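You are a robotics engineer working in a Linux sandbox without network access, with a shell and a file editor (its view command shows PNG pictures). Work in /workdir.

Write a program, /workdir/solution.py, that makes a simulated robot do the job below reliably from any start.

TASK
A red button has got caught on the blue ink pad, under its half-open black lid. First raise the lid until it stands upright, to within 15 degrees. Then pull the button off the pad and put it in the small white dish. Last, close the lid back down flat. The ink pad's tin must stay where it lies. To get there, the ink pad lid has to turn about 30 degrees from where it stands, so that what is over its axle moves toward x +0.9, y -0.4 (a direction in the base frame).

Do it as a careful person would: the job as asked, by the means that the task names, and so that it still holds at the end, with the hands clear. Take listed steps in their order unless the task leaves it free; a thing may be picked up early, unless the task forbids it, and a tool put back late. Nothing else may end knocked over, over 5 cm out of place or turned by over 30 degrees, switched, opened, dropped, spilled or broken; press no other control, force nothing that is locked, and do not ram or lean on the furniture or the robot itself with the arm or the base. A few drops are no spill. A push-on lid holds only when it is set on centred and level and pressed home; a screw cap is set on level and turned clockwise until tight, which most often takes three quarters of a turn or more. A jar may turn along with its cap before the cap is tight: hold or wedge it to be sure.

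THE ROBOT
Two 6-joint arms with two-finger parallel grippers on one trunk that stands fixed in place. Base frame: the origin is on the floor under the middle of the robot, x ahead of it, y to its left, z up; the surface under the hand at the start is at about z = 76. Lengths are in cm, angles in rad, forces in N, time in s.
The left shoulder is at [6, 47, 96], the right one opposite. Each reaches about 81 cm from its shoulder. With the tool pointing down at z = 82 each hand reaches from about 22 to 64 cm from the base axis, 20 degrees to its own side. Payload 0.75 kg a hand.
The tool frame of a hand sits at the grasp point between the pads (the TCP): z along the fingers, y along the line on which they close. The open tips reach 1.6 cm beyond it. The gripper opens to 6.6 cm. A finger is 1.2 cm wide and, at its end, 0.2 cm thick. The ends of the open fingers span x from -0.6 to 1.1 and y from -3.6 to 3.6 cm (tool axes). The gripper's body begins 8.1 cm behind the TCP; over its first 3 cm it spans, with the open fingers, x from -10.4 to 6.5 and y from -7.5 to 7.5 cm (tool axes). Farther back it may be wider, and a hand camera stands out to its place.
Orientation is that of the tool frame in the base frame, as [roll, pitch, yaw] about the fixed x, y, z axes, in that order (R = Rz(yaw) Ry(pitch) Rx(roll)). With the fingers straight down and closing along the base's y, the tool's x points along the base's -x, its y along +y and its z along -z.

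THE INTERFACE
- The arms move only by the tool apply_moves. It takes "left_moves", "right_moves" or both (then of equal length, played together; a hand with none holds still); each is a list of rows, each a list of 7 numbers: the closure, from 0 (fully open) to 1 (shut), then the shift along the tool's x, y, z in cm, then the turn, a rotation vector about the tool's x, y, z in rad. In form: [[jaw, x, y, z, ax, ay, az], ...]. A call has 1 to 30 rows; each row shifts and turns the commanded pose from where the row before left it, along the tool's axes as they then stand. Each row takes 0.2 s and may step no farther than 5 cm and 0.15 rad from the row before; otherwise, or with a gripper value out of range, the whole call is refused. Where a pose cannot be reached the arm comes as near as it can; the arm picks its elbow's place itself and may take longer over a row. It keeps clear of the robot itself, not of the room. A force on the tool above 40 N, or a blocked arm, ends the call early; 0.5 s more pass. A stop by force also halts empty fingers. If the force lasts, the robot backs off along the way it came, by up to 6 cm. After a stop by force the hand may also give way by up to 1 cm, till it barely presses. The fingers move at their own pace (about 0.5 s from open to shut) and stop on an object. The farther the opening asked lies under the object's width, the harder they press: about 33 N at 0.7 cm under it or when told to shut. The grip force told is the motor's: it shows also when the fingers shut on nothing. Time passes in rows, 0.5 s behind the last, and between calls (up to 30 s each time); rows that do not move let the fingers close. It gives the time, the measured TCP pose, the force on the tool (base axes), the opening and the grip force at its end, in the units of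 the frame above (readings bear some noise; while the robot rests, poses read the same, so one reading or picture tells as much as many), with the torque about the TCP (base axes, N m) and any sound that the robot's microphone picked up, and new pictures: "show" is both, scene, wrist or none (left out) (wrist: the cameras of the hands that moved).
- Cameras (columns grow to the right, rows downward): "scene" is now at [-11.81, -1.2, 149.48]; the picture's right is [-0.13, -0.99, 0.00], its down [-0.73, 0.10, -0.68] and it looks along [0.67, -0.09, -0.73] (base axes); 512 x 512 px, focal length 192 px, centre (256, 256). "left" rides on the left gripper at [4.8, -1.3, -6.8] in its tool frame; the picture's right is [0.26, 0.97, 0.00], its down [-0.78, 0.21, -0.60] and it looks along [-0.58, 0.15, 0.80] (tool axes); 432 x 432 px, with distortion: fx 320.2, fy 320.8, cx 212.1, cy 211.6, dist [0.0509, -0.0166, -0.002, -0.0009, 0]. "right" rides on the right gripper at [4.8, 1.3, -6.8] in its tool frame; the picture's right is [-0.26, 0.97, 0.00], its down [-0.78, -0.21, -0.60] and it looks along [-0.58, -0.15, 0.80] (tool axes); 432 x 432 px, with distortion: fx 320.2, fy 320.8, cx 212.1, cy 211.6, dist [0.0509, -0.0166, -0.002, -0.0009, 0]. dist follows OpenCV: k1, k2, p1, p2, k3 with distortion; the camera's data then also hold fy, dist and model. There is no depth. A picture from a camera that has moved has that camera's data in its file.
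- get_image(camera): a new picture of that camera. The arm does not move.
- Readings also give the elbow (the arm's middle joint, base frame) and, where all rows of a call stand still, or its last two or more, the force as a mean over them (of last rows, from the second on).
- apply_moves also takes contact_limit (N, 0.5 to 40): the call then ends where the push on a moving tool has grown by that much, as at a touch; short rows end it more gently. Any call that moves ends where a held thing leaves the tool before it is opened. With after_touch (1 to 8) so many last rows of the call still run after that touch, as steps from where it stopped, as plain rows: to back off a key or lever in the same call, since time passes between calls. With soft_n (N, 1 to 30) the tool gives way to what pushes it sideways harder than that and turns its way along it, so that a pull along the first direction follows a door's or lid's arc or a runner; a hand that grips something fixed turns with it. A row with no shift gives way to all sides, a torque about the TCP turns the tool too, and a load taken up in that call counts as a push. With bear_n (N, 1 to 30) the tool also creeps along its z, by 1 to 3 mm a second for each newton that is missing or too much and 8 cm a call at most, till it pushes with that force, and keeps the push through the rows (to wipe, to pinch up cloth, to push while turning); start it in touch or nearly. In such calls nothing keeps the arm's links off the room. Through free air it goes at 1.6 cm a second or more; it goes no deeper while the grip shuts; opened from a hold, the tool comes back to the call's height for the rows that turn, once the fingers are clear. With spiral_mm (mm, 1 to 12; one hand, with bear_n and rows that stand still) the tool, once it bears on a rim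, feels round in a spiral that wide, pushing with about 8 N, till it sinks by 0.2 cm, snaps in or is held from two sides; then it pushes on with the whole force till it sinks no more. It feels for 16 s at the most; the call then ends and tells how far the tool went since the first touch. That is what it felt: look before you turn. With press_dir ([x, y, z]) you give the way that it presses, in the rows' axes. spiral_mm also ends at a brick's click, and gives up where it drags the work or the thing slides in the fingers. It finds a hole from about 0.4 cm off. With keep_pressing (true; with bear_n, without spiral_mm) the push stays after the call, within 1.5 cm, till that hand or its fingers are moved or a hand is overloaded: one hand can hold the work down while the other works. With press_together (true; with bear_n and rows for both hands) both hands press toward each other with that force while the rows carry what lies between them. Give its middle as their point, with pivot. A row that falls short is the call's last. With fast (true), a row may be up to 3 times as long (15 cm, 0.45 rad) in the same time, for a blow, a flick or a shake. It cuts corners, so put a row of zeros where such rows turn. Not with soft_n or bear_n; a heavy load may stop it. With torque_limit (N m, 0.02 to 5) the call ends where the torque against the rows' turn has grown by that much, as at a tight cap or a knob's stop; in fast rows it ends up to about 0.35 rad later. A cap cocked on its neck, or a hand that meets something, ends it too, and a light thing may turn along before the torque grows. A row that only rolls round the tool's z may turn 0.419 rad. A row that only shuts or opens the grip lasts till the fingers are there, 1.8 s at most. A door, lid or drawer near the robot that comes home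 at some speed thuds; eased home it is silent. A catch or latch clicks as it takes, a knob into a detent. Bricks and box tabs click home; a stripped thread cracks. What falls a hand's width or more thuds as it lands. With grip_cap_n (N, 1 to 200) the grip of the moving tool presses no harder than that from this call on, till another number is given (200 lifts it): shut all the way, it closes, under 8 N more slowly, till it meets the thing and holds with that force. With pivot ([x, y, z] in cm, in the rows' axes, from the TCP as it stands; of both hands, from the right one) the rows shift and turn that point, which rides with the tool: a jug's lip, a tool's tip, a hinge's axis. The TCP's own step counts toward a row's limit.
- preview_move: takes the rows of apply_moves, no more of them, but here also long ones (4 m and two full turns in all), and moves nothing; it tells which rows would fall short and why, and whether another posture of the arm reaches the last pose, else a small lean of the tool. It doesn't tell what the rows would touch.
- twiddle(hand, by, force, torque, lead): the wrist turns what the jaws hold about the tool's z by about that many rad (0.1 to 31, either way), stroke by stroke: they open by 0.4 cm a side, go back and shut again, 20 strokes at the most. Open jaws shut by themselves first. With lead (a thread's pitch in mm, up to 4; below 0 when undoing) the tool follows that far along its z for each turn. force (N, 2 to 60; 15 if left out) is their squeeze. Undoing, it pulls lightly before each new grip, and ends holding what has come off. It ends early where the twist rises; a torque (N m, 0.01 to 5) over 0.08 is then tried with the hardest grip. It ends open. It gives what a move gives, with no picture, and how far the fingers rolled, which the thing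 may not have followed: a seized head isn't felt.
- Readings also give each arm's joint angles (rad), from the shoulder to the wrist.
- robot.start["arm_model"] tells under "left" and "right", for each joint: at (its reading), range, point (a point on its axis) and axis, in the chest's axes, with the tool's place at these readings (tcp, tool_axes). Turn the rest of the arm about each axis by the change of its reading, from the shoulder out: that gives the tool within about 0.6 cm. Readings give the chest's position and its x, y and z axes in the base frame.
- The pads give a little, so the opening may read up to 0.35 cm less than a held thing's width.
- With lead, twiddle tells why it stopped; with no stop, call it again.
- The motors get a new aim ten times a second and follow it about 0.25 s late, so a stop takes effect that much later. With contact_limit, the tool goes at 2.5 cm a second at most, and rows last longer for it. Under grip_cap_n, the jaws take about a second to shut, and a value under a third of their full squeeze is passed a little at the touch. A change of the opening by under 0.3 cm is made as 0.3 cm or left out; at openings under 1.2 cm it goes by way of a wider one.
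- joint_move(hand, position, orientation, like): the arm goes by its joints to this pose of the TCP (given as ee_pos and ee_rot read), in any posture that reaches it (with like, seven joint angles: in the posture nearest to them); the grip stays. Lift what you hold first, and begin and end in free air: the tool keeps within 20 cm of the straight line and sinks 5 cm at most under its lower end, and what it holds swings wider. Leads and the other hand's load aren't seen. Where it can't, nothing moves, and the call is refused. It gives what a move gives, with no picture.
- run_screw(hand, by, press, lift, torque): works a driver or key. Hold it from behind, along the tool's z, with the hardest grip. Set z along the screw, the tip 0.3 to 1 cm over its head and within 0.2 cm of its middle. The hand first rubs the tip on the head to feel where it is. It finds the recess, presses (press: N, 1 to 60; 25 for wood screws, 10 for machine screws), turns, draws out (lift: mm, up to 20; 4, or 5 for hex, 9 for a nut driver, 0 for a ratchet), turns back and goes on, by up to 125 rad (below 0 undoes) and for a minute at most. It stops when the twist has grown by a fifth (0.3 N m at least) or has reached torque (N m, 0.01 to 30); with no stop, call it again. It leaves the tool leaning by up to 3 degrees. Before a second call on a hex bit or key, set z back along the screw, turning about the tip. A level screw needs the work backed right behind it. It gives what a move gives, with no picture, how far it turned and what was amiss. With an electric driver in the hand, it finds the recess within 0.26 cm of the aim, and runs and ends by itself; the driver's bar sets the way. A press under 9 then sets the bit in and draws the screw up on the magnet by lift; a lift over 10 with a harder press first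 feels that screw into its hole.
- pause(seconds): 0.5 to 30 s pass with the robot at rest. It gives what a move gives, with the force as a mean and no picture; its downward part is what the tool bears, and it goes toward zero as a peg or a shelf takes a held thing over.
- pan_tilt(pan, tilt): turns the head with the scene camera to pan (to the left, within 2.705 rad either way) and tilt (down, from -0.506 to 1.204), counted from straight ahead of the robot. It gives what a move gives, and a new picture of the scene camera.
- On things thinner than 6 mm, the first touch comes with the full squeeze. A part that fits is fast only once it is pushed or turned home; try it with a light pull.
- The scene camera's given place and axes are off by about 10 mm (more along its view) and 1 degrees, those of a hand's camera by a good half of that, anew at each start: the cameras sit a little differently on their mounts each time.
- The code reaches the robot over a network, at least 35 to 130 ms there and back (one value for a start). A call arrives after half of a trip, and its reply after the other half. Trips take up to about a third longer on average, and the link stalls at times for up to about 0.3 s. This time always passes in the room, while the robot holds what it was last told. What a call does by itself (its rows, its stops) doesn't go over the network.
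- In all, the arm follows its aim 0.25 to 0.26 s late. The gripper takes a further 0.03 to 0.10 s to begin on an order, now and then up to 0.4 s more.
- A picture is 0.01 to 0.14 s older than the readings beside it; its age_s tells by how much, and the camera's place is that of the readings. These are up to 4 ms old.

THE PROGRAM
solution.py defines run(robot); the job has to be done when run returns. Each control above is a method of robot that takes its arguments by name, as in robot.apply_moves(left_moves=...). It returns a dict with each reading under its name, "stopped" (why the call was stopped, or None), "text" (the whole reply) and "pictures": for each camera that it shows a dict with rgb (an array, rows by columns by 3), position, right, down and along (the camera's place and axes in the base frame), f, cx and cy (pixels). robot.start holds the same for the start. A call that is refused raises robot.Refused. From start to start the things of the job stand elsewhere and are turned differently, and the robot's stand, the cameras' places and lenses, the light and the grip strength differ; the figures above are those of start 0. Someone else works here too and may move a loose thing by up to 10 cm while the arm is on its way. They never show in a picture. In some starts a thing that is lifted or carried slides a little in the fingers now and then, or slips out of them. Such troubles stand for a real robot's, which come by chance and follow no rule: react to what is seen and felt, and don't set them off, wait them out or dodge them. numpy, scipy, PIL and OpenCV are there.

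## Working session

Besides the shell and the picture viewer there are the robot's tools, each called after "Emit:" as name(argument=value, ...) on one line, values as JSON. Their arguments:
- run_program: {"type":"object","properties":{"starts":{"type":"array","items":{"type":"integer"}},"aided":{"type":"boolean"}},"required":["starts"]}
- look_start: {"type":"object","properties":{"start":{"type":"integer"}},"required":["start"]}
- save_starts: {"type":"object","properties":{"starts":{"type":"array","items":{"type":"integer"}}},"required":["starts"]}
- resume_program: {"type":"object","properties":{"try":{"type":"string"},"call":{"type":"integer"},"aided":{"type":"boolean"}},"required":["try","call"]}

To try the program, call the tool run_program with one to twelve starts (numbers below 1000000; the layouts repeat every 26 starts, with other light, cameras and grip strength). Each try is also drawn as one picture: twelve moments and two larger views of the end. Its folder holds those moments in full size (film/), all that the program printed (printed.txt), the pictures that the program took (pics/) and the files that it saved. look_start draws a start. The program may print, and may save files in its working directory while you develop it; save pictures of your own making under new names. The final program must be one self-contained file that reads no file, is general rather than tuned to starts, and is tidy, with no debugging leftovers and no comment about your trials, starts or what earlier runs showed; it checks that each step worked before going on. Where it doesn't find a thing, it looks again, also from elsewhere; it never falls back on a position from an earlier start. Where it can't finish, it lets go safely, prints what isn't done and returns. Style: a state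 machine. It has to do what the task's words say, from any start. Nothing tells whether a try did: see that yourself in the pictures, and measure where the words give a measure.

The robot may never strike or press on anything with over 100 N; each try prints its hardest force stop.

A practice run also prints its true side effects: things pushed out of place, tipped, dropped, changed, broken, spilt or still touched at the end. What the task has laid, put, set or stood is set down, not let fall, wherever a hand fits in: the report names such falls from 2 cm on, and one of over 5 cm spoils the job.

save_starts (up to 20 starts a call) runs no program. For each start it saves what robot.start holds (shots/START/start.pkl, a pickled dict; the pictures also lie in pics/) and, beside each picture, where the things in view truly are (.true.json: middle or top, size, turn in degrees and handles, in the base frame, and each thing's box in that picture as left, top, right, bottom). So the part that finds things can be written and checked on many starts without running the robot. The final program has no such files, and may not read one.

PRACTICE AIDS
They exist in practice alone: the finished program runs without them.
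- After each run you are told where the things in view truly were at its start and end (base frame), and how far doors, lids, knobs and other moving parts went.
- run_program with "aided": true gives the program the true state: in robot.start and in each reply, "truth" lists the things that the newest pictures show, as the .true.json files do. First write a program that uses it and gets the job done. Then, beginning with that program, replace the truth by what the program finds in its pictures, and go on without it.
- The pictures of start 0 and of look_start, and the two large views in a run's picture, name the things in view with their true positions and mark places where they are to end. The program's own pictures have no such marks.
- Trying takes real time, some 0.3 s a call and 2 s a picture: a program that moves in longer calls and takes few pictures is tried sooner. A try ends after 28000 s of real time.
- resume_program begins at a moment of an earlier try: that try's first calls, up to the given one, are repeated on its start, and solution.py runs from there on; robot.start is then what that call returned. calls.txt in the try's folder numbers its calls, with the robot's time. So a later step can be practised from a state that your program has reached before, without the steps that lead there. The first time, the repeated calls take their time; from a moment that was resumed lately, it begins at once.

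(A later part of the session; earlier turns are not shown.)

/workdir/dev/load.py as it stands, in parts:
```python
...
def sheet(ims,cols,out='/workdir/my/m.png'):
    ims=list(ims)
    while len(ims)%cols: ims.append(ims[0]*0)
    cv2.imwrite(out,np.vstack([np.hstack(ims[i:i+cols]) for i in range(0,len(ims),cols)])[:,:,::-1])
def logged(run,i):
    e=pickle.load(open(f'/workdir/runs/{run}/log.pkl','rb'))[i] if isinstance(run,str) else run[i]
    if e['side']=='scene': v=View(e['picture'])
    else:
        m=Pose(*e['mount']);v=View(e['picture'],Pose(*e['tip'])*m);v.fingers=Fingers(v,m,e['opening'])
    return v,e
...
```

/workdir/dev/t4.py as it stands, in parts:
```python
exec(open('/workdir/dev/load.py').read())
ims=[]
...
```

```bash
cd /workdir && cat src/e_job.py
```

```text
# ---------------------------------------------------------------- room for the hand

def hand_points(opening):
    """Points all over the fingers and the underside of the hand, in the tip frame."""
    finger = np.concatenate([finger_corners(opening, depth) for depth in (0, 0.5, 1, 1.6, 2.3, 3, 4, 5, 6, 7, 8.5)])
    undersides = [np.stack(np.meshgrid(*np.linspace(low[:2], high[:2], 8).T, high[2]), -1).reshape(-1, 3)
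                  for low, high in (HAND_BODY, HAND_CAMERA)]
    return np.concatenate([finger, finger * [1, -1, 1], *undersides])


def gap_to_box(points, box):
    return np.linalg.norm(np.maximum(np.maximum(box[0] - points, points - box[1]), 0), axis=1).min()


def gap_to_dish(points, dish):
    above = points[:, 2] - dish[2]
    radius = np.interp(above, [-DISH_HEIGHT, -1.0], [DISH_FOOT, sum(DISH_RIM)])
    return np.maximum(np.linalg.norm((points - dish)[:, :2], axis=1) - radius, above).min()


def apart(first, second):
    return np.linalg.norm(np.subtract(first, second)[:2])


def at_height(point, height):
    return np.array([*point[:2], height])


def lookout(point, axes):
    """A pose with these axes from which the hand's camera sees point between the open fingers."""
    return Pose(point - 8 * unit(np.cross(axes[:, 1], UP)) + 10 * UP, axes)


# ---------------------------------------------------------------- the job

class Job:
    """The state machine. Each state does one step, checks it, and returns the next state."""

    STEPS = ("raise the lid", "put the button in the dish", "close the lid")

    def __init__(self, robot):
        self.robot, self.hands = robot, [Hand(robot, side) for side in ("left", "right")]
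        self.pad, self.lid = None, rad(60)
        self.button, self.dish = None, None
        self.pick_lean = 0.0
        self.calibrated, self.done, self.visits = False, set(), Counter()

    def run(self):
        state = self.calibrate
        while state is not None:
            self.visits[state.__name__] += 1
            if self.visits[state.__name__] > MOST_VISITS:
                state = self.give_up
            print("==", state.__name__)  # DEV
            try:
                state = state()
            except (Trouble, self.robot.Refused) as trouble:
                print(f"{state.__name__}: {trouble}")
                state = None if state == self.give_up else self.recover
        left = [step for step in self.STEPS if step not in self.done]
        print("Not done: " + "; ".join(left) if left else "Done.")

    # ------------------------------------------------------------ states

    def calibrate(self):
        """Park the hands, and find where each camera sits from its picture of the fingers."""
        for hand in self.hands:
            hand.set_opening(FULL_OPENING, 1)
            hand.travel(hand.home)
        for hand in self.hands:
            fits = []
            for shift in ([0, 0, 0], [-4, 0, -6], [-2, -0.3 * hand.home.p[1], -6]):
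                if fits:
                    hand.travel(hand.home.moved(shift))
                view = hand.look()
                view.fingers = None
                fits.append(find_fingers(view, hand.mount, hand.opening))
                print("      fingers", fits[-1].params, fits[-1].support)  # DEV
                if fits[-1].support > 0.9:
                    break
            hand.mount = Pose(max(fits, key=Fit.merit).params, hand.mount.R)
        self.calibrated = True
        return self.find_pad

    def find_pad(self):
        for view in self.surveys():
            for felt in felts_in(view):
                self.pad = felt
                if self.lid_hand().reaches(Pose(felt.p, attitude(self.lid_hand().outward(felt.p), rad(40)))):
                    if self.inspect_pad(self.lid_hand()):
                        return self.next_step()
        self.pad = None
        print("The ink pad is nowhere to be seen.")
        return self.give_up

    def raise_lid(self):
        """Turn the lid toward upright with the fingertips, unless the last look found it so."""
        low, high = UPRIGHT_RANGE
        if low < self.lid < high:
            self.done.add("raise the lid")
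            return self.next_step()
        if self.lid < rad(30):
            print("The lid lies too low to get a finger under it.")
            return self.give_up
        hand = self.lid_hand()
        if self.lid < low:
            self.push_lid(hand, UPRIGHT)
        else:
            self.pull_lid(hand, UPRIGHT + rad(3))
        self.lid = UPRIGHT
        return self.raise_lid if self.inspect_pad(hand) else self.find_pad

    def find_dish(self):
        for view in self.surveys():
            errors = [felt.p - self.pad.p for felt in felts_in(view) if apart(felt.p, self.pad.p) < 5]
            for dish in dishes_in(view, self.pad.p, 35, 0.38):
                self.dish = dish - (errors[0] if errors else 0)
                print("      dish", self.dish)  # DEV
                return self.next_step()
        print("The dish is nowhere to be seen.")
        return self.give_up

    def find_button(self):
        """Look where the button was last, then at every red spot, and tell whether it is in the dish."""
        for guess in self.button_guesses():
            hand = max(self.hands, key=lambda hand: self.aptness(hand, guess))
            axes = hand.tip.R if apart(hand.tip.p, guess) < 6 else attitude(hand.outward(guess))
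            self.bring(hand, lookout(guess, axes))
            view = hand.look()
            if self.measure_button(view, guess, 15):
                if apart(self.button, self.dish) < 7:
                    self.measure_dish(view)
                if apart(self.button, self.dish) < DISH_RIM[0] - 0.5 and self.button[2] > TABLE + 0.7:
                    self.done.add("put the button in the dish")
                    return self.close_lid
                return self.grasp
        print("The button is nowhere to be seen.")
        return self.give_up

    def grasp(self):
        """Bring the fingertips down beside the button by sight, take it by its rim and lift it."""
        hand, pose = self.choose_grasp()
        on_pad = self.on_pad(self.button)
        self.bring(hand, lookout(self.button, pose.R))
        view = hand.look()
        if on_pad and not (self.measure_pad(hand, view, fit_pad) and abs(self.lid - rad(90)) < rad(14)):
            self.done.discard("raise the lid")
            return self.find_pad
        if not self.measure_button(view, self.button, 4):
            return self.find_button
        hand.set_opening(PICK_OPENING, 1)
        hand.travel(Pose(self.button + 3 * UP, pose.R))
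        for _ in range(4):
            view = hand.look()
            felt_seen = on_pad and self.measure_pad(hand, view, refit_pad)
            if not self.measure_button(view, self.button, 1.5):
                return self.recover
            if felt_seen:
                self.button = view.on_level(view.pixels(view.pose.local(self.button)), TABLE + FELT[1][2] + BUTTON[1])
            if apart(hand.tip.p, self.button) < 0.3 and hand.tip.p[2] < self.button[2] + 1.5:
                break
            hand.settle(Pose(self.button + UP, pose.R), 0.25)
        self.pick_lean = np.arccos(-pose.R[2, 2])
        touch = self.button + UP * (FINGER_HEEL[1] + FINGER_HEEL[0] * np.sin(self.pick_lean) - BUTTON[1])
        hand.move(Pose(touch + UP * (0.25 if felt_seen else 0.5), pose.R), GENTLE)
        hand.sink_to(touch[2] + (0.04 if felt_seen and not TOUCH else -0.6))
        view = hand.look(); on_pad and self.measure_pad(hand, view, refit_pad); self.measure_button(view, self.button, 1.5); print("      LOW", hand.side, "lean", np.degrees(self.pick_lean).round(), "touch", touch, "tip", hand.tip.p, "button in tip frame", hand.tip.local(self.button))  # DEV
        hand.set_opening(2 * sum(BUTTON) + 0.4, 2)
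        hand.set_opening(0.0, 4)
        print("      gripped", hand.opening, hand.tip.p)  # DEV
        if not hand.holds_button():
            return self.recover
        hand.move(hand.leaned_into_reach(Pose(at_height(hand.tip.p, CARRYING), pose.R)), GENTLE)
        return self.carry if hand.holds_button() else self.recover

    def carry(self):
        """Take the button to the dish, low above the table, and measure the dish from there."""
        hand = self.holder()
        pose = self.choose_release(hand, self.dish - DISH_DEPTH * UP)[1]
        if pose is None:
            return self.hand_on
        expected, back = self.dish, unit(np.cross(UP, pose.R[:, 1]))
        self.carry_to(hand, Pose(at_height(expected, CARRYING) + 2.5 * back, pose.R))
        if not self.measure_dish(hand.look()):
            hand.move(hand.leaned_into_reach(Pose(expected + 5 * back + 6 * UP, pose.R)), STEADY)
            if not self.measure_dish(hand.look()):
                self.dish = None
                return self.find_dish
        if not hand.holds_button():
            return self.recover
        return self.set_down if apart(self.dish, expected) < 2.5 else self.carry

    def set_down(self):
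        hand = self.holder()
        hand.settle(Pose(self.dish + 1.3 * UP, hand.tip.R), 0.5)
        self.release(hand, self.dish - DISH_DEPTH * UP, 0.2)
        return self.find_button

    def hand_on(self):
        """Lay the button on the table between the arms, for the one that reaches the dish."""
        self.lay_aside(self.holder())
        return self.find_button

    def close_lid(self):
        """Pull the lid over till it drops, and press it flat if it stays ajar."""
        hand = self.lid_hand()
        if not self.inspect_pad(hand):
            return self.find_pad
        if self.lid < FLAT:
            self.done.add("close the lid")
            return self.withdraw
        self.pull_lid(hand, rad(35) if self.lid > rad(60) else rad(-2))
        self.lid = 0.0
        return self.close_lid

    def withdraw(self):
        for hand in self.hands:
            self.park(hand)

    def recover(self):
        """Open any hand that is empty, lift it clear, and take up the job where it stands."""
        for hand in self.hands:
            if hand.closure == 1.0 and not hand.holds_button():
                self.button = at_height(hand.tip.p, self.button[2])
                hand.set_opening(PICK_OPENING, 1)
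            height = CARRYING if hand.holds_button() else OVERHEAD
            if hand.tip.p[2] < height - 1:
                hand.move(hand.leaned_into_reach(Pose(at_height(hand.tip.p, height), hand.tip.R)), STEADY)
        return self.next_step()

    def give_up(self):
        """Lay down what is held and draw the hands back."""
        if self.holder():
            self.lay_aside(self.holder())
        return self.withdraw()

    def next_step(self):
        if not self.calibrated:
            return self.calibrate
        if self.pad is None:
            return self.find_pad
        if "raise the lid" not in self.done:
            return self.raise_lid
        if "put the button in the dish" in self.done:
            return self.close_lid
        if self.dish is None:
            return self.find_dish
        if self.holder():
            return self.carry
        return self.grasp if self.button is not None and not self.visits["grasp"] else self.find_button

    # ------------------------------------------------------------ looking

    def surveys(self):
        """Views of the table: from the head, straight and turned, then from the empty hands."""
        for pan in (0.0, 0.3, -0.3):
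            for hand in self.hands:
                self.park(hand)
            yield View(self.robot.pan_tilt(pan=pan, tilt=0.95)["pictures"]["scene"])
        for hand in self.hands:
            for place in TABLE_LOOKOUTS if not hand.holds_button() else []:
                self.bring(hand, Pose(place * np.sign(hand.home.p), attitude(0.0)))
                yield hand.look()

    def button_guesses(self):
        last = self.pad.place([0, 0, FELT[1][2]]) if self.button is None else self.button
        yield last
        for view in self.surveys():
            spots = [spot for spot in buttons_in(view, TABLE + 0.8) if apart(spot, last) < 35]
            yield from sorted(spots, key=lambda spot: apart(spot, last))[:2]

    def inspect_pad(self, hand):
        """Measure the pad from in front of it; where that fails, from other places."""
        for place in PAD_LOOKOUTS:
            self.bring(hand, Pose(self.pad.place(place), attitude(self.pad_heading())))
            view = hand.look()
            if self.measure_pad(hand, view, fit_pad) and apart(hand.tip.p, self.pad.place(place)) < 4:
                if self.button is None:
                    self.measure_button(view, self.pad.place([0, 0, FELT[1][2]]), 6)
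                return True
        return False

    def measure_pad(self, hand, view, fitter):
        """Take the pad's place and the lid's angle from a view.

        The pad lies level on the table, so the view also rights the hand's height and tilt.
        """
        fit = fitter(view, self.pad, self.lid)
        print("      pad fit", round(fit.support, 2), fit.count, fit.params[:3], np.degrees(fit.params[3:]))  # DEV
        if fit.support < 0.75 or fit.count < 80:
            return False
        tip_at_pad = fit.model.camera_at(fit.params) * hand.mount.inverse()
        axes = hand.tip.R @ tip_at_pad.R.T
        heading = turn(UP * bearing(axes[:, 0] + np.cross(axes[:, 1], UP)))
        hand.right_to(Pose(at_height(hand.tip.p, TABLE + tip_at_pad.p[2]), heading @ tip_at_pad.R))
        self.pad, self.lid = hand.tip * tip_at_pad.inverse(), fit.params[6]
        view.pose = hand.tip * hand.mount
        print("      pad", self.pad.p, round(np.degrees(self.pad_heading()), 1), "righting", hand.righting.p, np.degrees(turn_between(np.eye(3), hand.righting.R)))  # DEV
        return True

    def measure_button(self, view, near, within):
        for spot in sorted(buttons_in(view, near[2]), key=lambda spot: apart(spot, near)):
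            if apart(spot, near) < within:
                fit = fit_button(view, spot)
                print("      button fit", round(fit.support, 2), fit.count, fit.params[:3], np.degrees(fit.params[3:]))  # DEV
                if fit.support > 0.8 and fit.count > 40 and -1.5 < fit.params[2] - TABLE < DISH_HEIGHT + 1:
                    self.button = fit.params[:3]
                    return True
        return False

    def measure_dish(self, view):
        fits = [fit_dish(view, spot) for spot in [self.dish, *dishes_in(view, self.dish, 12, 0.15)]]
        for fit in sorted(fits, key=Fit.merit, reverse=True):
            print("      dish fit", round(fit.support, 2), fit.count, fit.params[:3], np.degrees(fit.params[3:]), "plain", plain_share(view, fit.params[:3]))  # DEV
            if fit.support > 0.6 and fit.count >= 25 and plain_share(view, fit.params[:3]) > 0.8:
                self.dish = fit.params[:3]
                return True
        return False

    # ------------------------------------------------------------ choosing

    def holder(self):
        return next((hand for hand in self.hands if hand.holds_button()), None)

    def pad_heading(self):
        return bearing(self.pad.R[:, 0])

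    def on_pad(self, point):
        return (np.abs(self.pad.local(point)[:2]) < TIN[1][:2]).all()

    def aptness(self, hand, point):
        """How well a hand is placed for a point: by its reach, and by being there already."""
        return hand.chain.slack(Pose(point, FINGERS_DOWN)) + 20 * (apart(hand.tip.p, point) < 6)

    def lid_hand(self):
        return min(self.hands, key=lambda hand: apart(hand.chain.shoulder, self.pad.place(HINGE)))

    def room(self, pose, opening):
        """The hand's least distance from the lid, and from the tin and the dish unless it works in them."""
        points = pose.place(hand_points(opening))
        gaps = [gap_to_box((self.pad * lid_frame(self.lid)).local(points), LID)]
        if not self.on_pad(pose.p):
            gaps.append(gap_to_box(self.pad.local(points), TIN))
        if self.dish is not None and apart(pose.p, self.dish) > DISH_FOOT:
            gaps.append(gap_to_dish(points, self.dish))
        return min(gaps)

    def choose_pose(self, hand, point, heading, lean):
        """The cost and the pose nearest to this heading and lean that reaches point with room to spare."""
        options = [(np.inf, None)]
        for swing in rad(np.arange(-90, 91, 15)):
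            for tilt in rad(np.arange(0, 46, 3)):
                pose = Pose(point, attitude(heading + swing, tilt))
                if hand.reaches(pose):
                    cramped = max(0.0, 1.0 - self.room(pose, PICK_OPENING))
                    options.append((abs(tilt - lean) + 0.2 * abs(swing) + cramped, pose))
        return min(options, key=lambda option: option[0])

    def choose_release(self, hand, point):
        return self.choose_pose(hand, point, (hand.outward(point) + hand.outward(self.button)) / 2, self.pick_lean)

    def choose_grasp(self):
        """The hand and pose that suit the button best, and if possible the dish too."""
        options = []
        for hand in self.hands:
            heading = self.pad_heading() if self.on_pad(self.button) else hand.outward(self.button)
            cost, pose = self.choose_pose(hand, self.button, heading, 0.0)
            onward = self.choose_release(hand, self.dish - DISH_DEPTH * UP)[0]
            print("      option", hand.side, round(cost, 2), round(onward, 2), pose and (round(np.degrees(bearing(np.cross(pose.R[:, 1], UP)))), round(np.degrees(np.arccos(-pose.R[2, 2]))), self.room(pose, PICK_OPENING)))  # DEV
            options.append((cost + 0.5 * min(onward, 2.0), hand, pose))
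        cost, hand, pose = min(options, key=lambda option: option[0])
        if pose is None:
            raise Trouble("neither hand reaches the button")
        return hand, pose

    # ------------------------------------------------------------ moving

    def park(self, hand):
        if apart(hand.tip.p, hand.home.p) < 3:
            return
        if hand.holds_button():
            self.carry_to(hand, Pose(at_height(hand.home.p, CARRYING), attitude(hand.outward(hand.home.p))))
        else:
            hand.travel(hand.home)

    def bring(self, hand, pose):
        """Park the other hand, and take this one to a pose, wide open."""
        for other in self.hands:
            if other is not hand:
                self.park(other)
        hand.travel(pose)
        if hand.closure > 0:
            hand.set_opening(FULL_OPENING, 2)

    def push_lid(self, hand, angle):
        """Turn the lid up to angle with the fingers' fronts, which stand plumb against its rim."""
        axes = attitude(self.pad_heading(), np.arctan(FINGER_FRONT))

        def against(angle, gap=0.0):
            rim, lower = lid_frame(angle).place([[LID[0][0], 0, 0], [LID[0][0] + 1.5, 0, 0]])
            place = [min(rim[0], lower[0]) - FINGER_HALF_WIDTH - gap, 0.0, rim[2] - 1.5]
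            return hand.leaned_into_reach(Pose(self.pad.place(place), axes))

        hand.set_opening(PICK_OPENING, 1)
        hand.move(against(self.lid, 3.0), STEADY)
        hand.settle(against(self.lid, 1.0), 0.5)
        hand.follow([against(self.lid, 0.5)] + [against(now) for now in np.arange(self.lid, angle, rad(2))]
                    + [against(angle)] * 2)
        hand.move(against(angle, 3.0), STEADY)

    def pull_lid(self, hand, angle):
        """Turn the lid down to angle with the fingertips on its top face."""
        axes = attitude(self.pad_heading())

        def against(angle, gap=0.0):
            place = lid_frame(angle).place([LID[0][0] + 1.8, 0.0, LID[1][2] + FINGER_HALF_WIDTH * np.sin(angle) + gap])
            return hand.leaned_into_reach(Pose(self.pad.place(place), axes))

        hand.set_opening(1.5, 1)
        hand.travel(against(self.lid, 3.0))
        hand.settle(against(self.lid, 2.0), 0.5)
        hand.follow([against(self.lid, gap) for gap in (1.5, 1.0, 0.5)]
                    + [against(now) for now in np.arange(self.lid, angle, rad(-3))] + [against(angle)])
        hand.move(against(angle, 2.0), GENTLE)

    def carry_to(self, hand, goal):
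        """Carry the button low: straight, or round the front of the pad, or else over the top."""
        start, goal = hand.tip, hand.leaned_into_reach(goal)
        front = [self.pad.place([-5.0, y, CARRYING - TABLE])
                 for y in (self.pad.local(start.p)[1], np.clip(self.pad.local(goal.p)[1], -12, 12))]
        for corners in ([], front[:1], front):
            stops = [start, *(hand.leaned_into_reach(Pose(corner, start.R)) for corner in corners), goal]
            rooms = [self.room(here.toward(there, part), hand.opening)
                     for here, there in zip(stops, stops[1:]) for part in np.linspace(0, 1, 12)]
            print("      route", len(corners), np.round(rooms, 1))  # DEV
            if min(rooms) > min(1.0, rooms[0] - 0.05, rooms[-1] - 0.05):
                for stop in stops[1:]:
                    hand.move(stop, STEADY)
                return
        hand.travel(goal)

    def release(self, hand, floor, doubt):
        """Set the held button down on a level surface, whose height may be off by doubt, and let go."""
        axes = hand.tip.R
        dip = sum(BUTTON) * abs(np.sin(np.arccos(-axes[2, 2]) - self.pick_lean))
        touch = floor + UP * (dip + BUTTON[1])
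        hand.move(Pose(touch + UP * (doubt + 0.15), axes), GENTLE)
        hand.sink_to(touch[2] - doubt)
        self.button = at_height(hand.tip.p, floor[2] + BUTTON[1])
        hand.set_opening(hand.opening + 0.6, 2)
        hand.set_opening(PICK_OPENING, 1)
        hand.move(hand.leaned_into_reach(hand.tip.moved(4 * UP)), GENTLE)

    def lay_aside(self, hand):
        """Set the button on the bare table, at a place that both arms reach."""
        things = [thing for thing in (self.pad.p, self.dish) if thing is not None]
        places = [np.array([x, y, TABLE]) for x in (30.0, 24.0) for y in (0.0, 6.0, -6.0)]
        place = max(places, key=lambda place: min(14, *(apart(place, thing) for thing in things)))
        pose = self.choose_release(hand, place)[1]
        self.carry_to(hand, Pose(at_height(place, CARRYING), pose.R))
        self.release(hand, place, 1.0)


def run(robot):
    Job(robot).run()
```

```bash
cd /workdir && cat dev/wrap.py dev/load.py
```

```text
# DEV wrapper
import pickle, traceback
np.set_printoptions(precision=2, suppress=True, linewidth=200)
class Spy:
    def __init__(s, robot):
        s._r = robot; s.start = robot.start; s.Refused = robot.Refused; s.log = []; s.n = 0; s.seen = {}; s.job = None
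    def __getattr__(s, name):
        f = getattr(s._r, name)
        def call(**kw):
            r = f(**kw); s.n += 1
            for line in r["text"].splitlines():
                if any(w in line.lower() for w in ("sound", "thud", "click", "heard", "stopp", "short")): print("   !! call", s.n, line[:200])
            if r.get("pictures"):
                side = list(r["pictures"])[0]; h = {x.side: x for x in s.job.hands}.get(side)
                s.log.append(dict(n=s.n, t=r.get("time_s"), side=side, picture=r["pictures"][side], truth=r.get("truth"),
                                  tip=h and (h.tip.p, h.tip.R), mount=h and (h.mount.p, h.mount.R), opening=h and h.opening,
                                  pad=s.job.pad and (s.job.pad.p, s.job.pad.R), lid=s.job.lid, button=s.job.button, dish=s.job.dish))
                print("    pic", len(s.log) - 1, "call", s.n, side, "t", r.get("time_s"))
            for t in r.get("truth") or []:
                if t["name"] in ("ink pad", "ink pad lid", "button", "white bead dish"):
                    now = (t["centre"], t.get("yaw"), t.get("tilt"), t.get("now"))
                    if s.seen.get(t["name"]) != now: print("   ## truth", t["name"], *now); s.seen[t["name"]] = now
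            return r
        return call
def run(robot):
    spy = Spy(robot); spy.job = Job(spy)
    try: spy.job.run()
    except Exception: traceback.print_exc(); print(traceback.format_exc())
    pickle.dump(spy.log, open("log.pkl", "wb"))
    if QUIET: print(" " * 3000)
QUIET = True
TOUCH = True
import glob,pickle,json
for f in ('a_head','a2_const','b_geom','c_vision'): exec(compile(open(f'/workdir/src/{f}.py').read(),f,'exec'))
np.set_printoptions(precision=2,suppress=True,linewidth=170)
def tip_of(r,side): return Pose(r[side+'_ee_pos'],Rotation.from_euler('xyz',r[side+'_ee_rot']).as_matrix())*Pose(TIP,np.eye(3))
def mount_of(r,side): return tip_of(r,side).inverse()*View(r['pictures'][side]).pose
def overlay(view,model,params,z=2,gamma=.7):
    im=cv2.resize((255*(view.rgb/255.)**gamma).astype(np.uint8),None,fx=z,fy=z,interpolation=cv2.INTER_CUBIC)
    ch,here,n,img=outline_in(view,model,params)
    for p,m in zip(here,n):
        cv2.line(im,tuple(np.int32(((p+.5)*z-.5)*16)),tuple(np.int32(((p+m*2+.5)*z-.5)*16)),(0,255,0),1,cv2.LINE_AA,4)
    return im
def sheet(ims,cols,out='/workdir/my/m.png'):
    ims=list(ims)
    while len(ims)%cols: ims.append(ims[0]*0)
    cv2.imwrite(out,np.vstack([np.hstack(ims[i:i+cols]) for i in range(0,len(ims),cols)])[:,:,::-1])
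def logged(run,i):
    e=pickle.load(open(f'/workdir/runs/{run}/log.pkl','rb'))[i] if isinstance(run,str) else run[i]
    if e['side']=='scene': v=View(e['picture'])
    else:
        m=Pose(*e['mount']);v=View(e['picture'],Pose(*e['tip'])*m);v.fingers=Fingers(v,m,e['opening'])
    return v,e
def crop(im,c,n):
    im=np.pad(im,((n,n),(n,n),(0,0)));c=np.int32(c)+n//2;return im[c[1]:c[1]+n,c[0]:c[0]+n]
```

```bash
cd /workdir && ls runs runs/009_start0 && grep -v "^        [lr] " runs/009_start0/printed.txt | cut -c1-190 | head -150
```

```text
runs:
002_start1
004_start0
005_start0
006_start1
007_start2
007_start5
008_start0
009_start0
009_start1
010_start1

runs/009_start0:
calls.txt
film
film.png
log.pkl
pics
printed.txt
solution.py
== calibrate
   ## truth ink pad lid [42.6, -11.0, 80.3] None None 59.7
   ## truth button [38.3, -10.4, 77.4] 10.0 0 None
   ## truth ink pad [40.5, -10.0, 76.6] -115.0 0 None
   ## truth white bead dish [49.5, 6.3, 77.8] -90.0 0 None
    pic 0 call 5 left t None
      fingers [ 4.93 -1.2  -8.54] 1.0
    pic 1 call 6 right t None
      fingers [ 4.56  1.71 -8.55] 1.0
== find_pad
    pic 2 call 7 scene t 10.8
    pic 3 call 9 right t None
      pad fit 0.99 339 [0.76 0.33 0.19] [ 2.64 -0.85 -0.46 59.74]
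      pad [ 40.73 -11.09  76.  ] -26.3 righting [0.   0.   0.18] [ 1.98 -1.94  0.  ]
      button fit 1.0 90 [ 38.58 -11.5   77.29] [-0.69  0.36]
== raise_lid
   ## truth ink pad lid [44.7, -11.9, 80.5] None None 93.6
   ## truth button [38.3, -10.4, 77.4] 11.0 0 None
   ## truth ink pad lid [44.7, -11.9, 80.5] None None 93.7
    pic 4 call 18 right t None
      pad fit 0.9 300 [-0.25 -0.02 -0.17] [ 0.12 -0.57 -0.06 92.48]
      pad [ 40.89 -11.15  76.  ] -26.3 righting [0.   0.   0.05] [ 1.83 -2.51  0.01]
== raise_lid
== find_dish
    pic 5 call 20 scene t 39.2
      dish score [52.09  5.65 79.1 ] 0.6088649240364674
      dish [51.16  5.49 79.1 ]
== grasp
      option left 0.52 0.16 (-41, 27, np.float64(4.8218658035699296))
      option right 0.0 0.63 (-26, 0, np.float64(2.7936660635037134))
    pic 6 call 22 right t None
      pad fit 0.91 227 [0.07 0.   0.  ] [-0.    0.23 -0.22 92.45]
      pad [ 40.88 -11.09  76.  ] -26.0 righting [0.   0.   0.03] [ 1.93 -2.3   0.01]
      button fit 1.0 90 [ 38.77 -11.52  77.22] [-0.66  0.41]
    pic 7 call 26 right t None
      pad fit 0.86 208 [ 0.26 -0.27 -0.05] [ 0.1  -0.21  0.05 92.57]
      pad [ 40.73 -10.74  76.  ] -26.1 righting [ 0.  0. -0.] [ 1.93 -2.53  0.01]
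      button fit 1.0 90 [ 38.52 -11.11  77.4 ] [-0.91  1.04]
    pic 8 call 28 right t None
      pad fit 0.95 161 [-0.02  0.02  0.  ] [-0.09 -0.05  0.05 92.57]
      pad [ 40.73 -10.75  76.  ] -26.1 righting [0.   0.   0.01] [ 1.83 -2.54  0.01]
      button fit 1.0 90 [ 38.53 -11.14  77.35] [-0.6   1.05]
        sink 0.15 -> 0.18 at [ 38.55 -11.01  77.35] to 76.67
        sink 0.15 -> 0.01 at [ 38.56 -11.01  77.34] to 76.67
    pic 9 call 32 right t None
      pad fit 0.92 140 [ 0.02  0.   -0.  ] [-0.21  0.13  0.   92.56]
      pad [ 40.74 -10.73  76.  ] -26.1 righting [0. 0. 0.] [ 1.7  -2.33  0.01]
      button fit 1.0 90 [ 38.57 -11.14  77.28] [-2.07  1.35]
      LOW right lean 0.0 touch [ 38.51 -11.12  77.27] tip [ 38.56 -11.01  77.33] button in tip frame [-0.06 -0.11  0.05]
   ## truth ink pad lid [44.7, -12.0, 80.5] None None 93.8
   ## truth button [38.3, -10.5, 77.4] 11.0 0 None
   ## truth ink pad [40.5, -10.1, 76.6] -115.0 0 None
   ## truth button [38.4, -10.4, 77.4] 11.0 0 None
      gripped 2.09 [ 38.54 -10.97  77.38]
   ## truth button [38.4, -10.3, 80.7] 10.0 1 None
== carry
      route 0 [4.  3.6 3.2 2.8 2.3 2.  1.8 2.9 2.1 1.5 1.3 1.3]
   ## truth button [49.0, 4.2, 81.0] 90.0 33 None
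    pic 10 call 37 right t None
      dish score [58.76  5.49 79.1 ] 0.2658926715179933
      dish score [41.96  8.69 79.1 ] 0.1831752196292358
      dish score [53.56 14.09 79.1 ] 0.16610798125504458
      dish fit 0.43 20 [58.84  5.26 79.03] [-0.04 -0.27] plain 0.8587134647808804
      dish fit 0.52 13 [41.96  9.05 79.29] [-0.37  0.3 ] plain 0.0
      dish fit 0.32 12 [53.12 13.74 78.91] [-0.38  0.48] plain 0.0
      dish fit 0.16 10 [50.7   5.61 79.17] [0.15 0.02] plain 0.5687927594204493
   ## truth button [47.3, 2.4, 85.5] 90.0 33 None
    pic 11 call 39 right t None
      dish score [62.96  6.69 79.1 ] 0.42846785060645826
      dish score [41.36 11.89 79.1 ] 0.23351338213671327
      dish score [45.36 -2.31 79.1 ] 0.21352938659302367
      dish fit 0.57 17 [41.66 11.91 79.13] [-0.36  0.12] plain 1.0
      dish fit 0.38 15 [63.01  5.78 79.62] [-0.04  0.71] plain 0.0
      dish fit 0.42 10 [45.39 -2.02 78.98] [ 0.21 -0.04] plain 0.0
      dish fit 0.25 21 [50.36  5.43 79.35] [-0.13 -0.87] plain 0.8385916522717439
== find_dish
      route 0 [ 4.2  3.7  2.9  3.   3.3  3.6  4.2  6.6  9.   9.2 10.2 11.9]
   ## truth button [27.3, -28.4, 81.6] 70.0 3 None
   ## truth button [26.3, -30.0, 81.4] 69.0 1 None
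    pic 12 call 42 scene t 79.2
      dish score [52.14  5.67 79.1 ] 0.5945029011318428
      dish [51.15  6.05 79.1 ]
== carry
      route 0 [12.1 10.1  8.8  7.8  5.1  3.   2.5  2.2  1.8  1.6  1.4  0.9]
   ## truth button [46.8, 1.3, 79.9] 79.0 31 None
   ## truth button [48.9, 4.5, 79.9] 81.0 34 None
   ## truth white bead dish [49.6, 6.4, 77.8] -90.0 0 None
    pic 13 call 45 right t None
      dish score [41.55  7.25 79.1 ] 0.2442455965987831
      dish score [56.75  4.45 79.1 ] 0.2255100805239442
      dish score [52.75 13.25 79.1 ] 0.16590923472223373
      dish fit 0.39 20 [56.58  4.36 78.98] [ 0.12 -0.09] plain 0.6136828063395483
      dish fit 0.31 12 [52.77 13.26 78.41] [-0.65  0.58] plain 0.0
      dish fit 0.3 7 [41.36  7.23 79.36] [0.62 0.06] plain 0.0
      dish fit 0.15 8 [50.76  5.88 79.23] [0.78 0.33] plain 0.5381128175029546
   ## truth button [47.5, 3.0, 85.6] 81.0 36 None
    pic 14 call 47 right t None
      dish score [49.55  5.25 79.1 ] 0.22733673228475373
      dish score [41.35 11.85 79.1 ] 0.2241664929429691
      dish score [45.55 -1.75 79.1 ] 0.21611620420295155
      dish fit 0.82 59 [50.03  5.62 78.66] [0.31 0.88] plain 0.9615931884639345
== set_down
   ## truth button [49.6, 6.3, 80.5] 81.0 36 None
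   ## truth button [49.5, 6.3, 78.2] 81.0 36 None
   ## truth button [49.5, 6.2, 77.8] 81.0 36 None
        sink 0.15 -> 0.33 at [49.99  5.54 77.33] to 77.21
        sink 0.11 -> -0.01 at [50.02  5.57 77.34] to 77.21
   ## truth button [49.6, 6.3, 77.2] 76.0 0 None
== find_button
    pic 15 call 58 right t None
      button fit 1.0 90 [50.72  6.02 76.03] [-0.41  0.23]
      dish score [40.83 11.62 79.1 ] 0.2681418065367182
      dish score [49.63  5.02 79.1 ] 0.20330445040462264
      dish fit 0.84 76 [50.07  5.52 78.69] [0.27 0.91] plain 0.8481402897680734
== grasp
      option left 0.16 0.1 (-42, 9, np.float64(5.651509491841157))
      option right 0.63 0.58 (50, 36, np.float64(2.286088100328885))
    pic 16 call 62 left t None
      button fit 1.0 90 [49.55  5.88 76.8 ] [-0.99  0.03]
    pic 17 call 67 left t None
      button fit 1.0 90 [49.54  6.25 76.94] [-1.1   0.08]
    pic 18 call 69 left t None
      button fit 1.0 90 [49.61  6.32 76.93] [-1.7   0.37]
        sink 0.15 -> 0.15 at [49.7   6.25 77.34] to 76.31
        sink 0.15 -> 0.15 at [49.72  6.29 77.19] to 76.31
        sink 0.15 -> 0.06 at [49.7   6.25 77.13] to 76.31
        sink 0.15 -> 0.11 at [49.75  6.25 77.02] to 76.31
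        sink 0.15 -> 0.01 at [49.76  6.23 77.01] to 76.31
    pic 19 call 76 left t None
      button fit 1.0 90 [49.63  6.33 76.89] [-1.83  0.15]
      LOW left lean 9.0 touch [49.61  6.32 76.91] tip [49.76  6.23 77.01] button in tip frame [ 0.18 -0.01  0.09]
   ## truth button [49.6, 6.4, 77.2] 76.0 0 None
   ## truth white bead dish [49.7, 6.5, 77.8] -90.0 0 None
   ## truth button [49.6, 6.2, 77.3] 77.0 0 None
      gripped 2.05 [49.84  6.03 77.31]
   ## truth button [49.7, 6.3, 80.5] 77.0 1 None
== carry
      route 0 [8.4 8.4 8.5 8.5 8.5 8.6 8.6 8.6 8.7 8.7 8.8 8.8]
   ## truth button [48.0, 7.5, 80.4] 76.0 1 None
    pic 20 call 81 left t None
      dish score [41.07  9.52 79.1 ] 0.20897313920932972
      dish score [49.47  6.12 79.1 ] 0.19649417958433596
      dish fit 1.0 60 [49.52  6.47 79.04] [-0.88  0.88] plain 0.8238583833129642
== set_down
   ## truth button [49.6, 6.8, 80.8] 76.0 1 None
   ## truth button [49.2, 6.6, 77.6] 76.0 1 None
   ## truth button [49.2, 6.6, 77.5] 76.0 0 None
        sink 0.15 -> 0.08 at [49.47  6.37 77.43] to 76.94
   ## truth button [49.2, 6.6, 77.3] 76.0 1 None
        sink 0.15 -> 0.21 at [49.43  6.39 77.22] to 76.94
```

View /workdir/start0/pics/000_scene.png

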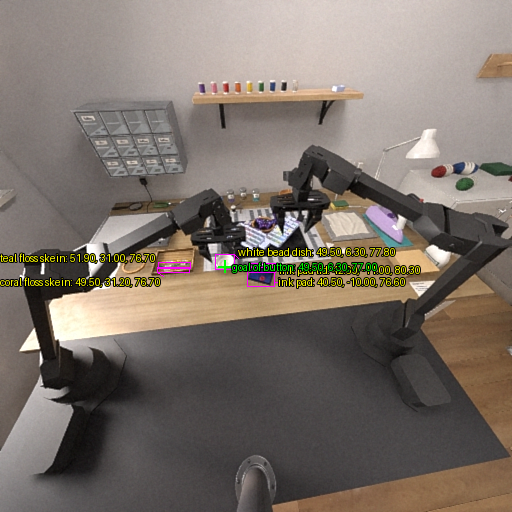

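```bash
cd /workdir && cat > dev/t5.py <<'E'
exec(open('/workdir/dev/load.py').read())
ims=[]
for run,idx in (('009_start0',(10,11,13,14,15,20)),('009_start1',(10,11))):
    L=pickle.load(open(f'/workdir/runs/{run}/log.pkl','rb'))
    for i in idx:
        v,e=logged(L,i); im=e['picture']['rgb'].copy(); cv2.putText(im,f'{run[-1]}:{i}',(5,20),0,.7,(255,0,0),2); ims.append(im)
sheet(ims,4)
E
python3 dev/t5.py
```

```text
(no output)
```

View /workdir/my/m.png

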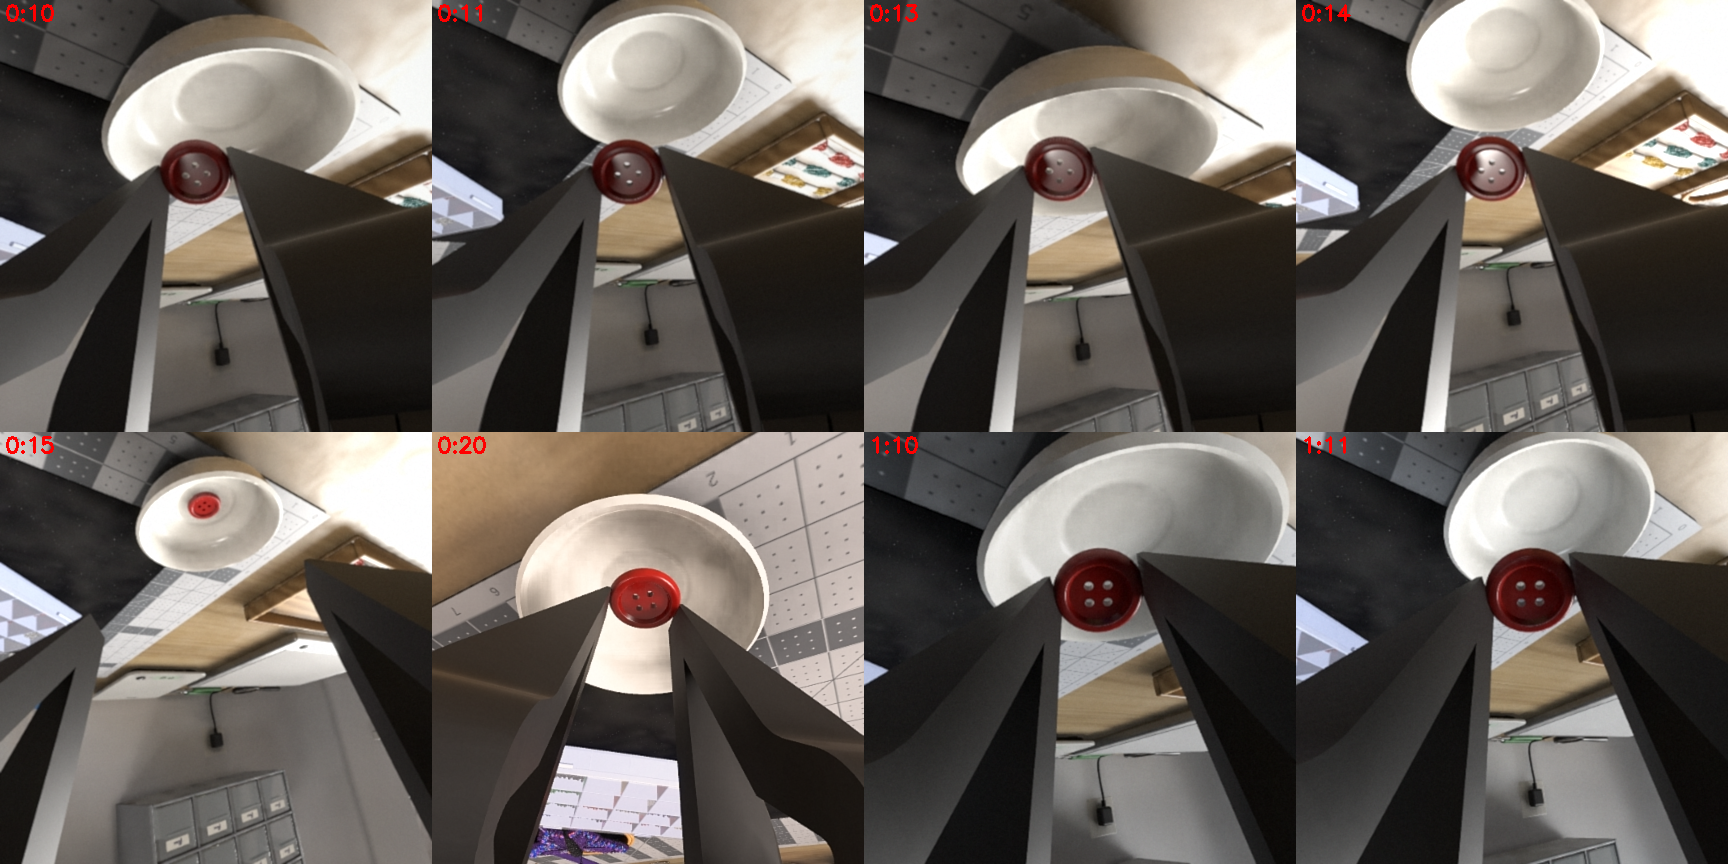

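```bash
cd /workdir && grep -v "pad fit\|  pad \[\|dish score\|route\|option" runs/009_start1/printed.txt | sed -e 's/ lag .*ways.*open/ open/' | cut -c1-150 | sed -n '45,175p'
```

```text
        sink 0.15 -> 0.14 at [ 39.15 -12.53  77.2 ] to 76.67
        sink 0.15 -> 0.08 at [ 39.16 -12.52  77.12] to 76.67
        sink 0.15 -> 0.11 at [ 39.17 -12.5   77.01] to 76.67
   ## truth ink pad lid [44.8, -12.0, 80.4] None None 95.8
        sink 0.15 -> -0.00 at [ 39.18 -12.49  77.01] to 76.67
    pic 9 call 36 right t None
      button fit 0.93 84 [ 39.19 -12.85  76.86] [-0.63  0.68]
      LOW right lean 0.0 touch [ 39.06 -12.79  77.27] tip [ 39.18 -12.49  76.78] button in tip frame [-0.16 -0.32 -0.08]
   ## truth ink pad lid [44.8, -11.9, 80.4] None None 95.8
   ## truth button [39.4, -13.3, 77.4] -126.0 0 None
   ## truth ink pad [40.6, -9.9, 76.6] -115.0 0 None
   ## truth button [39.4, -13.1, 77.4] -128.0 0 None
      gripped 2.07 [ 39.08 -12.5   76.83]
   ## truth button [39.3, -13.2, 81.1] -128.0 0 None
        r 11 at [ 39.02 -12.63  80.6 ] err [-0.05 -0.13 -0.1 ] [-0.2 -0.1 -0.3] open 2.07
== carry
   ## truth button [34.3, -11.0, 81.2] -128.0 1 None
        r  5 at [ 33.97 -10.32  80.7 ] err [ 0.06 -0.    0.  ] [-0.  -0.1  0.2] open 2.07
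   ## truth button [48.6, 4.2, 80.9] -53.0 29 None
        r 24 at [48.03  4.9  80.5 ] err [-0.06  0.06 -0.2 ] [-0.3  0.1 -0.1] open 2.07
    pic 10 call 42 right t None
      dish fit 0.68 40 [49.07  7.19 79.01] [-0.37  1.16] plain 0.7552620619496456
      dish fit 0.53 18 [56.88  8.03 78.97] [-0.64  0.4 ] plain 0.8111152673100932
      dish fit 0.0 0 [51.75 17.91 79.1 ] [0. 0.] plain 0.0
      dish fit 0.0 0 [41.38 11.17 79.34] [ 0.13 -0.19] plain 0.0
   ## truth button [46.8, 2.2, 85.1] -53.0 29 None
        r  5 at [46.28  2.91 84.66] err [-0.14 -0.06 -0.44] [-0.2  0.5 -0. ] open 2.07
    pic 11 call 44 right t None
      dish fit 0.79 23 [60.86  9.5  79.02] [-0.67  0.73] plain 0.6568955543274897
      dish fit 0.52 36 [49.1   7.28 79.25] [ 0.06 -1.59] plain 0.8687030282277035
      dish fit 0.38 8 [40.61 13.46 79.2 ] [ 0.3 -0.1] plain 0.0
      dish fit 0.0 0 [49.75 17.11 79.1 ] [0. 0.] plain 0.0
== find_dish
   ## truth button [27.3, -29.4, 81.9] -64.0 3 None
   ## truth button [26.2, -31.1, 81.7] -64.0 2 None
        r 35 at [ 26.13 -30.83  81.25] err [0.13 0.17 0.55] [ 1.2 -1.1  0.1] open 2.07
    pic 12 call 47 scene t 83.8
   ## truth button [26.2, -31.2, 81.7] -64.0 1 None
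      dish [49.05  7.07 79.1 ]
== carry
   !! call 48 stopped in row 30 (right hand): the held thing left the tool; the commanded pose is now the measured one
   ## truth button [45.5, 0.6, 76.2] -63.0 0 None
carry: the right hand was stopped: stopped in row 30 (right hand): the held thing left the tool; the commanded pose is now the measured one
== recover
        r  7 at [45.15  1.78 86.57] err [-0.21 -0.13 -0.93] [-0.5  0.8  0.1] open 3.19
== find_button
        r  4 at [40.19 -4.18 87.17] err [ 0.2 -0.1  0.3] [ 0.3 -0.4 -0.2] open 3.19
    pic 13 call 53 right t None
      button fit 1.0 90 [44.75  1.4  76.61] [ 0.45 -0.03]
== grasp
        r  4 at [39.77 -4.89 86.69] err [ 0.02 -0.05  0.07] [-0.1 -0.3 -0.1] open 6.6
    pic 14 call 55 right t None
      button fit 1.0 90 [45.09  1.14 76.51] [ 0.34 -0.22]
        r  4 at [45.01  1.17 87.37] err [-0.07  0.03 -0.13] [-0.3  0.3 -0.1] open 3.19
        r  4 at [45.08  1.05 79.41] err [-0.01 -0.09 -0.1 ] [-0.2 -0.2 -0. ] open 3.19
    pic 15 call 59 right t None
      button fit 1.0 90 [45.2   1.22 75.97] [ 0.54 -0.1 ]
        r  7 at [45.24  1.23 77.12] err [0.04 0.01 0.15] [0.3 0.  0.1] open 3.19
    pic 16 call 61 right t None
      button fit 1.0 90 [45.2   1.16 75.89] [ 0.86 -0.35]
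        r  2 at [45.3   1.32 76.44] err [0.11 0.16 0.06] [ 0.5 -0.1 -0. ] open 3.19
        sink 0.15 -> 0.32 at [45.22  1.27 76.12] to 75.27
        sink 0.15 -> 0.10 at [45.18  1.25 76.02] to 75.27
        sink 0.15 -> 0.00 at [45.18  1.26 76.02] to 75.27
    pic 17 call 66 right t None
      button fit 1.0 90 [45.21  1.22 75.79] [ 1.87 -1.26]
      LOW right lean 9.0 touch [45.2   1.16 75.87] tip [45.18  1.26 76.02] button in tip frame [ 0.05 -0.06  0.22]
      gripped 0.0 [45.25  1.32 76.46]
== recover
   !! call 70 stopped in row 4 (right hand): the force on the tool passed its limit at 40 N (the readings are from after the stop); the commanded pose
recover: the right hand was stopped: stopped in row 4 (right hand): the force on the tool passed its limit at 40 N (the readings are from after the st
== recover
        r  9 at [45.17  1.22 86.45] err [-0.09 -0.1  -1.05] [-1.2  0.9  0.1] open 3.19
== find_button
        r  1 at [45.13  1.18 87.47] err [-0.05 -0.05 -0.03] [-0.   0.1 -0. ] open 3.19
        r  4 at [40.15 -5.05 87.81] err [-0.1  -0.13  0.31] [ 0.4 -0.6  0.1] open 3.19
        r  1 at [40.24 -4.9  85.72] err [ 0.    0.02 -0.07] [0.  0.2 0. ] open 3.19
    pic 18 call 76 right t None
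      button fit 1.0 90 [45.11  1.24 76.33] [ 0.9  -0.57]
== grasp
        r  3 at [38.58 -3.4  86.27] err [-0.05  0.06 -0.06] [0.1 0.1 0.3] open 6.6
    pic 19 call 78 right t None
      button fit 1.0 90 [44.99  1.35 76.57] [ 0.26 -0.19]
        r  1 at [38.51 -3.49 87.43] err [-0.06 -0.06 -0.07] [-0.   0.  -0.2] open 3.19
        r  4 at [45.02  1.27 87.42] err [ 0.03 -0.08 -0.08] [-0.1  0.1 -0.1] open 3.19
        r  4 at [45.01  1.48 79.56] err [ 0.02  0.13 -0.  ] [ 0.1 -0.2 -0. ] open 3.19
    pic 20 call 83 right t None
      button fit 1.0 90 [45.16  1.28 76.03] [ 0.25 -0.14]
        r  7 at [45.21  1.25 77.06] err [ 0.05 -0.03  0.03] [ 0.   0.1 -0. ] open 3.19
    pic 21 call 85 right t None
      button fit 1.0 90 [45.16  1.26 75.92] [ 0.86 -0.76]
        r  2 at [45.1   1.32 76.55] err [-0.06  0.06  0.11] [0.2 0.1 0.1] open 3.19
        sink 0.15 -> 0.33 at [45.05  1.26 76.22] to 75.34
        sink 0.15 -> 0.27 at [44.99  1.19 75.95] to 75.34
        sink 0.15 -> 0.01 at [45.    1.2  75.94] to 75.34
    pic 22 call 90 right t None
      button fit 1.0 90 [45.21  1.3  75.84] [ 2.46 -1.66]
      LOW right lean 12.0 touch [45.16  1.26 75.94] tip [45.    1.2  75.94] button in tip frame [-0.21 -0.04  0.15]
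   ## truth button [45.6, 0.6, 76.2] -63.0 0 None
      gripped 0.0 [45.07  1.3  76.44]
== recover
        r 10 at [45.06  1.22 87.04] err [-0.02 -0.1  -0.46] [-0.8  0.4  0.1] open 3.19
== find_button
        r  4 at [38.48 -3.43 87.82] err [-0.11 -0.05  0.32] [ 0.5 -0.4  0.1] open 3.19
        r  1 at [38.59 -3.44 85.9 ] err [ 0.01 -0.06  0.06] [ 0.   0.1 -0.3] open 3.19
    pic 23 call 98 right t None
      button fit 1.0 90 [45.07  1.42 76.46] [ 0.66 -0.17]
      dish fit 0.91 82 [49.12  7.2  79.2 ] [1.29 0.15] plain 0.8840926664022819
== grasp
        r  1 at [38.53 -3.31 86.42] err [-0.08 -0.02 -0.04] [0.1 0.3 0. ] open 6.6
    pic 24 call 100 right t None
      button fit 1.0 90 [45.01  1.36 76.54] [0.34 0.12]
        r  1 at [38.6  -3.27 87.49] err [ 0.06  0.01 -0.01] [-0.3  0.   0.1] open 3.19
        r  4 at [45.06  1.27 87.3 ] err [ 0.05 -0.09 -0.2 ] [-0.1 -0.1 -0. ] open 3.19
        r  4 at [45.14  1.51 79.65] err [0.13 0.15 0.11] [ 0.2 -0.1 -0. ] open 3.19
    pic 25 call 105 right t None
      button fit 1.0 90 [45.2   1.3  76.02] [0.45 0.07]
        r  7 at [45.34  1.65 77.49] err [0.14 0.35 0.47] [ 0.6 -0.3  0.2] open 3.19
        r  2 at [45.13  1.2  76.82] err [-0.07 -0.1  -0.2 ] [-0.1  0.2 -0.1] open 3.19
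    pic 26 call 108 right t None
      button fit 1.0 90 [45.2   1.26 75.92] [ 1.14 -0.64]
        r  2 at [45.26  1.29 76.51] err [0.06 0.03 0.07] [ 0.1 -0.1 -0.1] open 3.19
        sink 0.15 -> 0.14 at [45.22  1.29 76.37] to 75.34
        sink 0.15 -> 0.04 at [45.25  1.31 76.33] to 75.34
    pic 27 call 112 right t None
      button fit 1.0 90 [45.24  1.28 75.86] [ 2.9  -0.84]
      LOW right lean 12.0 touch [45.2   1.26 75.94] tip [45.25  1.31 76.33] button in tip frame [ 0.12 -0.02  0.46]
      gripped 0.0 [45.34  1.37 76.42]
== recover
        r 10 at [45.35  1.37 87.49] err [ 0.    0.05 -0.01] [ 0.2  0.  -0. ] open 3.19
== find_button
```

```bash
cd /workdir && grep -n "==\|!!\|gripped\|LOW\|truth button" runs/009_start1/printed.txt | cut -c1-150 | sed -n '50,140p'; grep -n "" runs/009_start1/calls.txt | sed -n '36,50p' | cut -c1-160
```

```text
242:   ## truth button [48.0, 4.4, 80.8] -51.0 19 None
252:   ## truth button [46.5, 2.6, 85.3] -51.0 19 None
259:== set_down
260:   !! call 143 stopped in row 3 (right hand): the held thing left the tool; the commanded pose is now the measured one
261:   ## truth button [44.3, -0.3, 76.2] -24.0 180 None
263:== recover
265:== find_button
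270:== grasp
295:      LOW left lean 6.0 touch [43.88 -0.5  76.29] tip [43.85 -0.48 76.27] button in tip frame [-0.06  0.08 -0.03]
296:   ## truth button [44.5, -0.4, 76.2] -13.0 180 None
297:      gripped 0.0 [43.84 -0.61 76.81]
298:== recover
300:== find_button
305:== grasp
325:      LOW left lean 9.0 touch [44.16 -0.56 76.44] tip [44.04 -0.46 76.45] button in tip frame [-0.16  0.11  0.06]
326:   ## truth button [45.1, -0.3, 76.3] 4.0 172 None
327:      gripped 0.0 [44.15 -0.47 76.6 ]
328:== recover
329:   ## truth button [45.5, 0.0, 76.2] 3.0 180 None
331:== find_button
336:== grasp
355:      LOW left lean 9.0 touch [45.18 -0.13 76.37] tip [45.11 -0.06 76.3 ] button in tip frame [-0.12  0.04  0.01]
356:   ## truth button [45.6, -0.1, 76.5] 2.0 177 None
357:      gripped 2.07 [45.24 -0.23 76.62]
358:   ## truth button [45.8, -0.2, 80.3] -9.0 176 None
360:== carry
362:   !! call 215 stopped in row 8 (left hand): the held thing left the tool; the commanded pose is now the measured one
363:   ## truth button [48.3, 6.4, 77.2] -31.0 180 None
365:== give_up
36:36 57.4 s get_image
37:37 58.9 s apply_moves
38:38 61.1 s apply_moves
39:39 64.1 s apply_moves
40:40 65.9 s apply_moves
41:41 71.5 s apply_moves
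42:42 71.6 s get_image
43:43 73.7 s apply_moves
44:44 73.8 s get_image
45:45 80.9 s apply_moves
46:46 82.7 s apply_moves
47:47 83.8 s pan_tilt
48:48 91.5 s apply_moves
49:49 92.8 s apply_moves
50:50 95.0 s apply_moves
```

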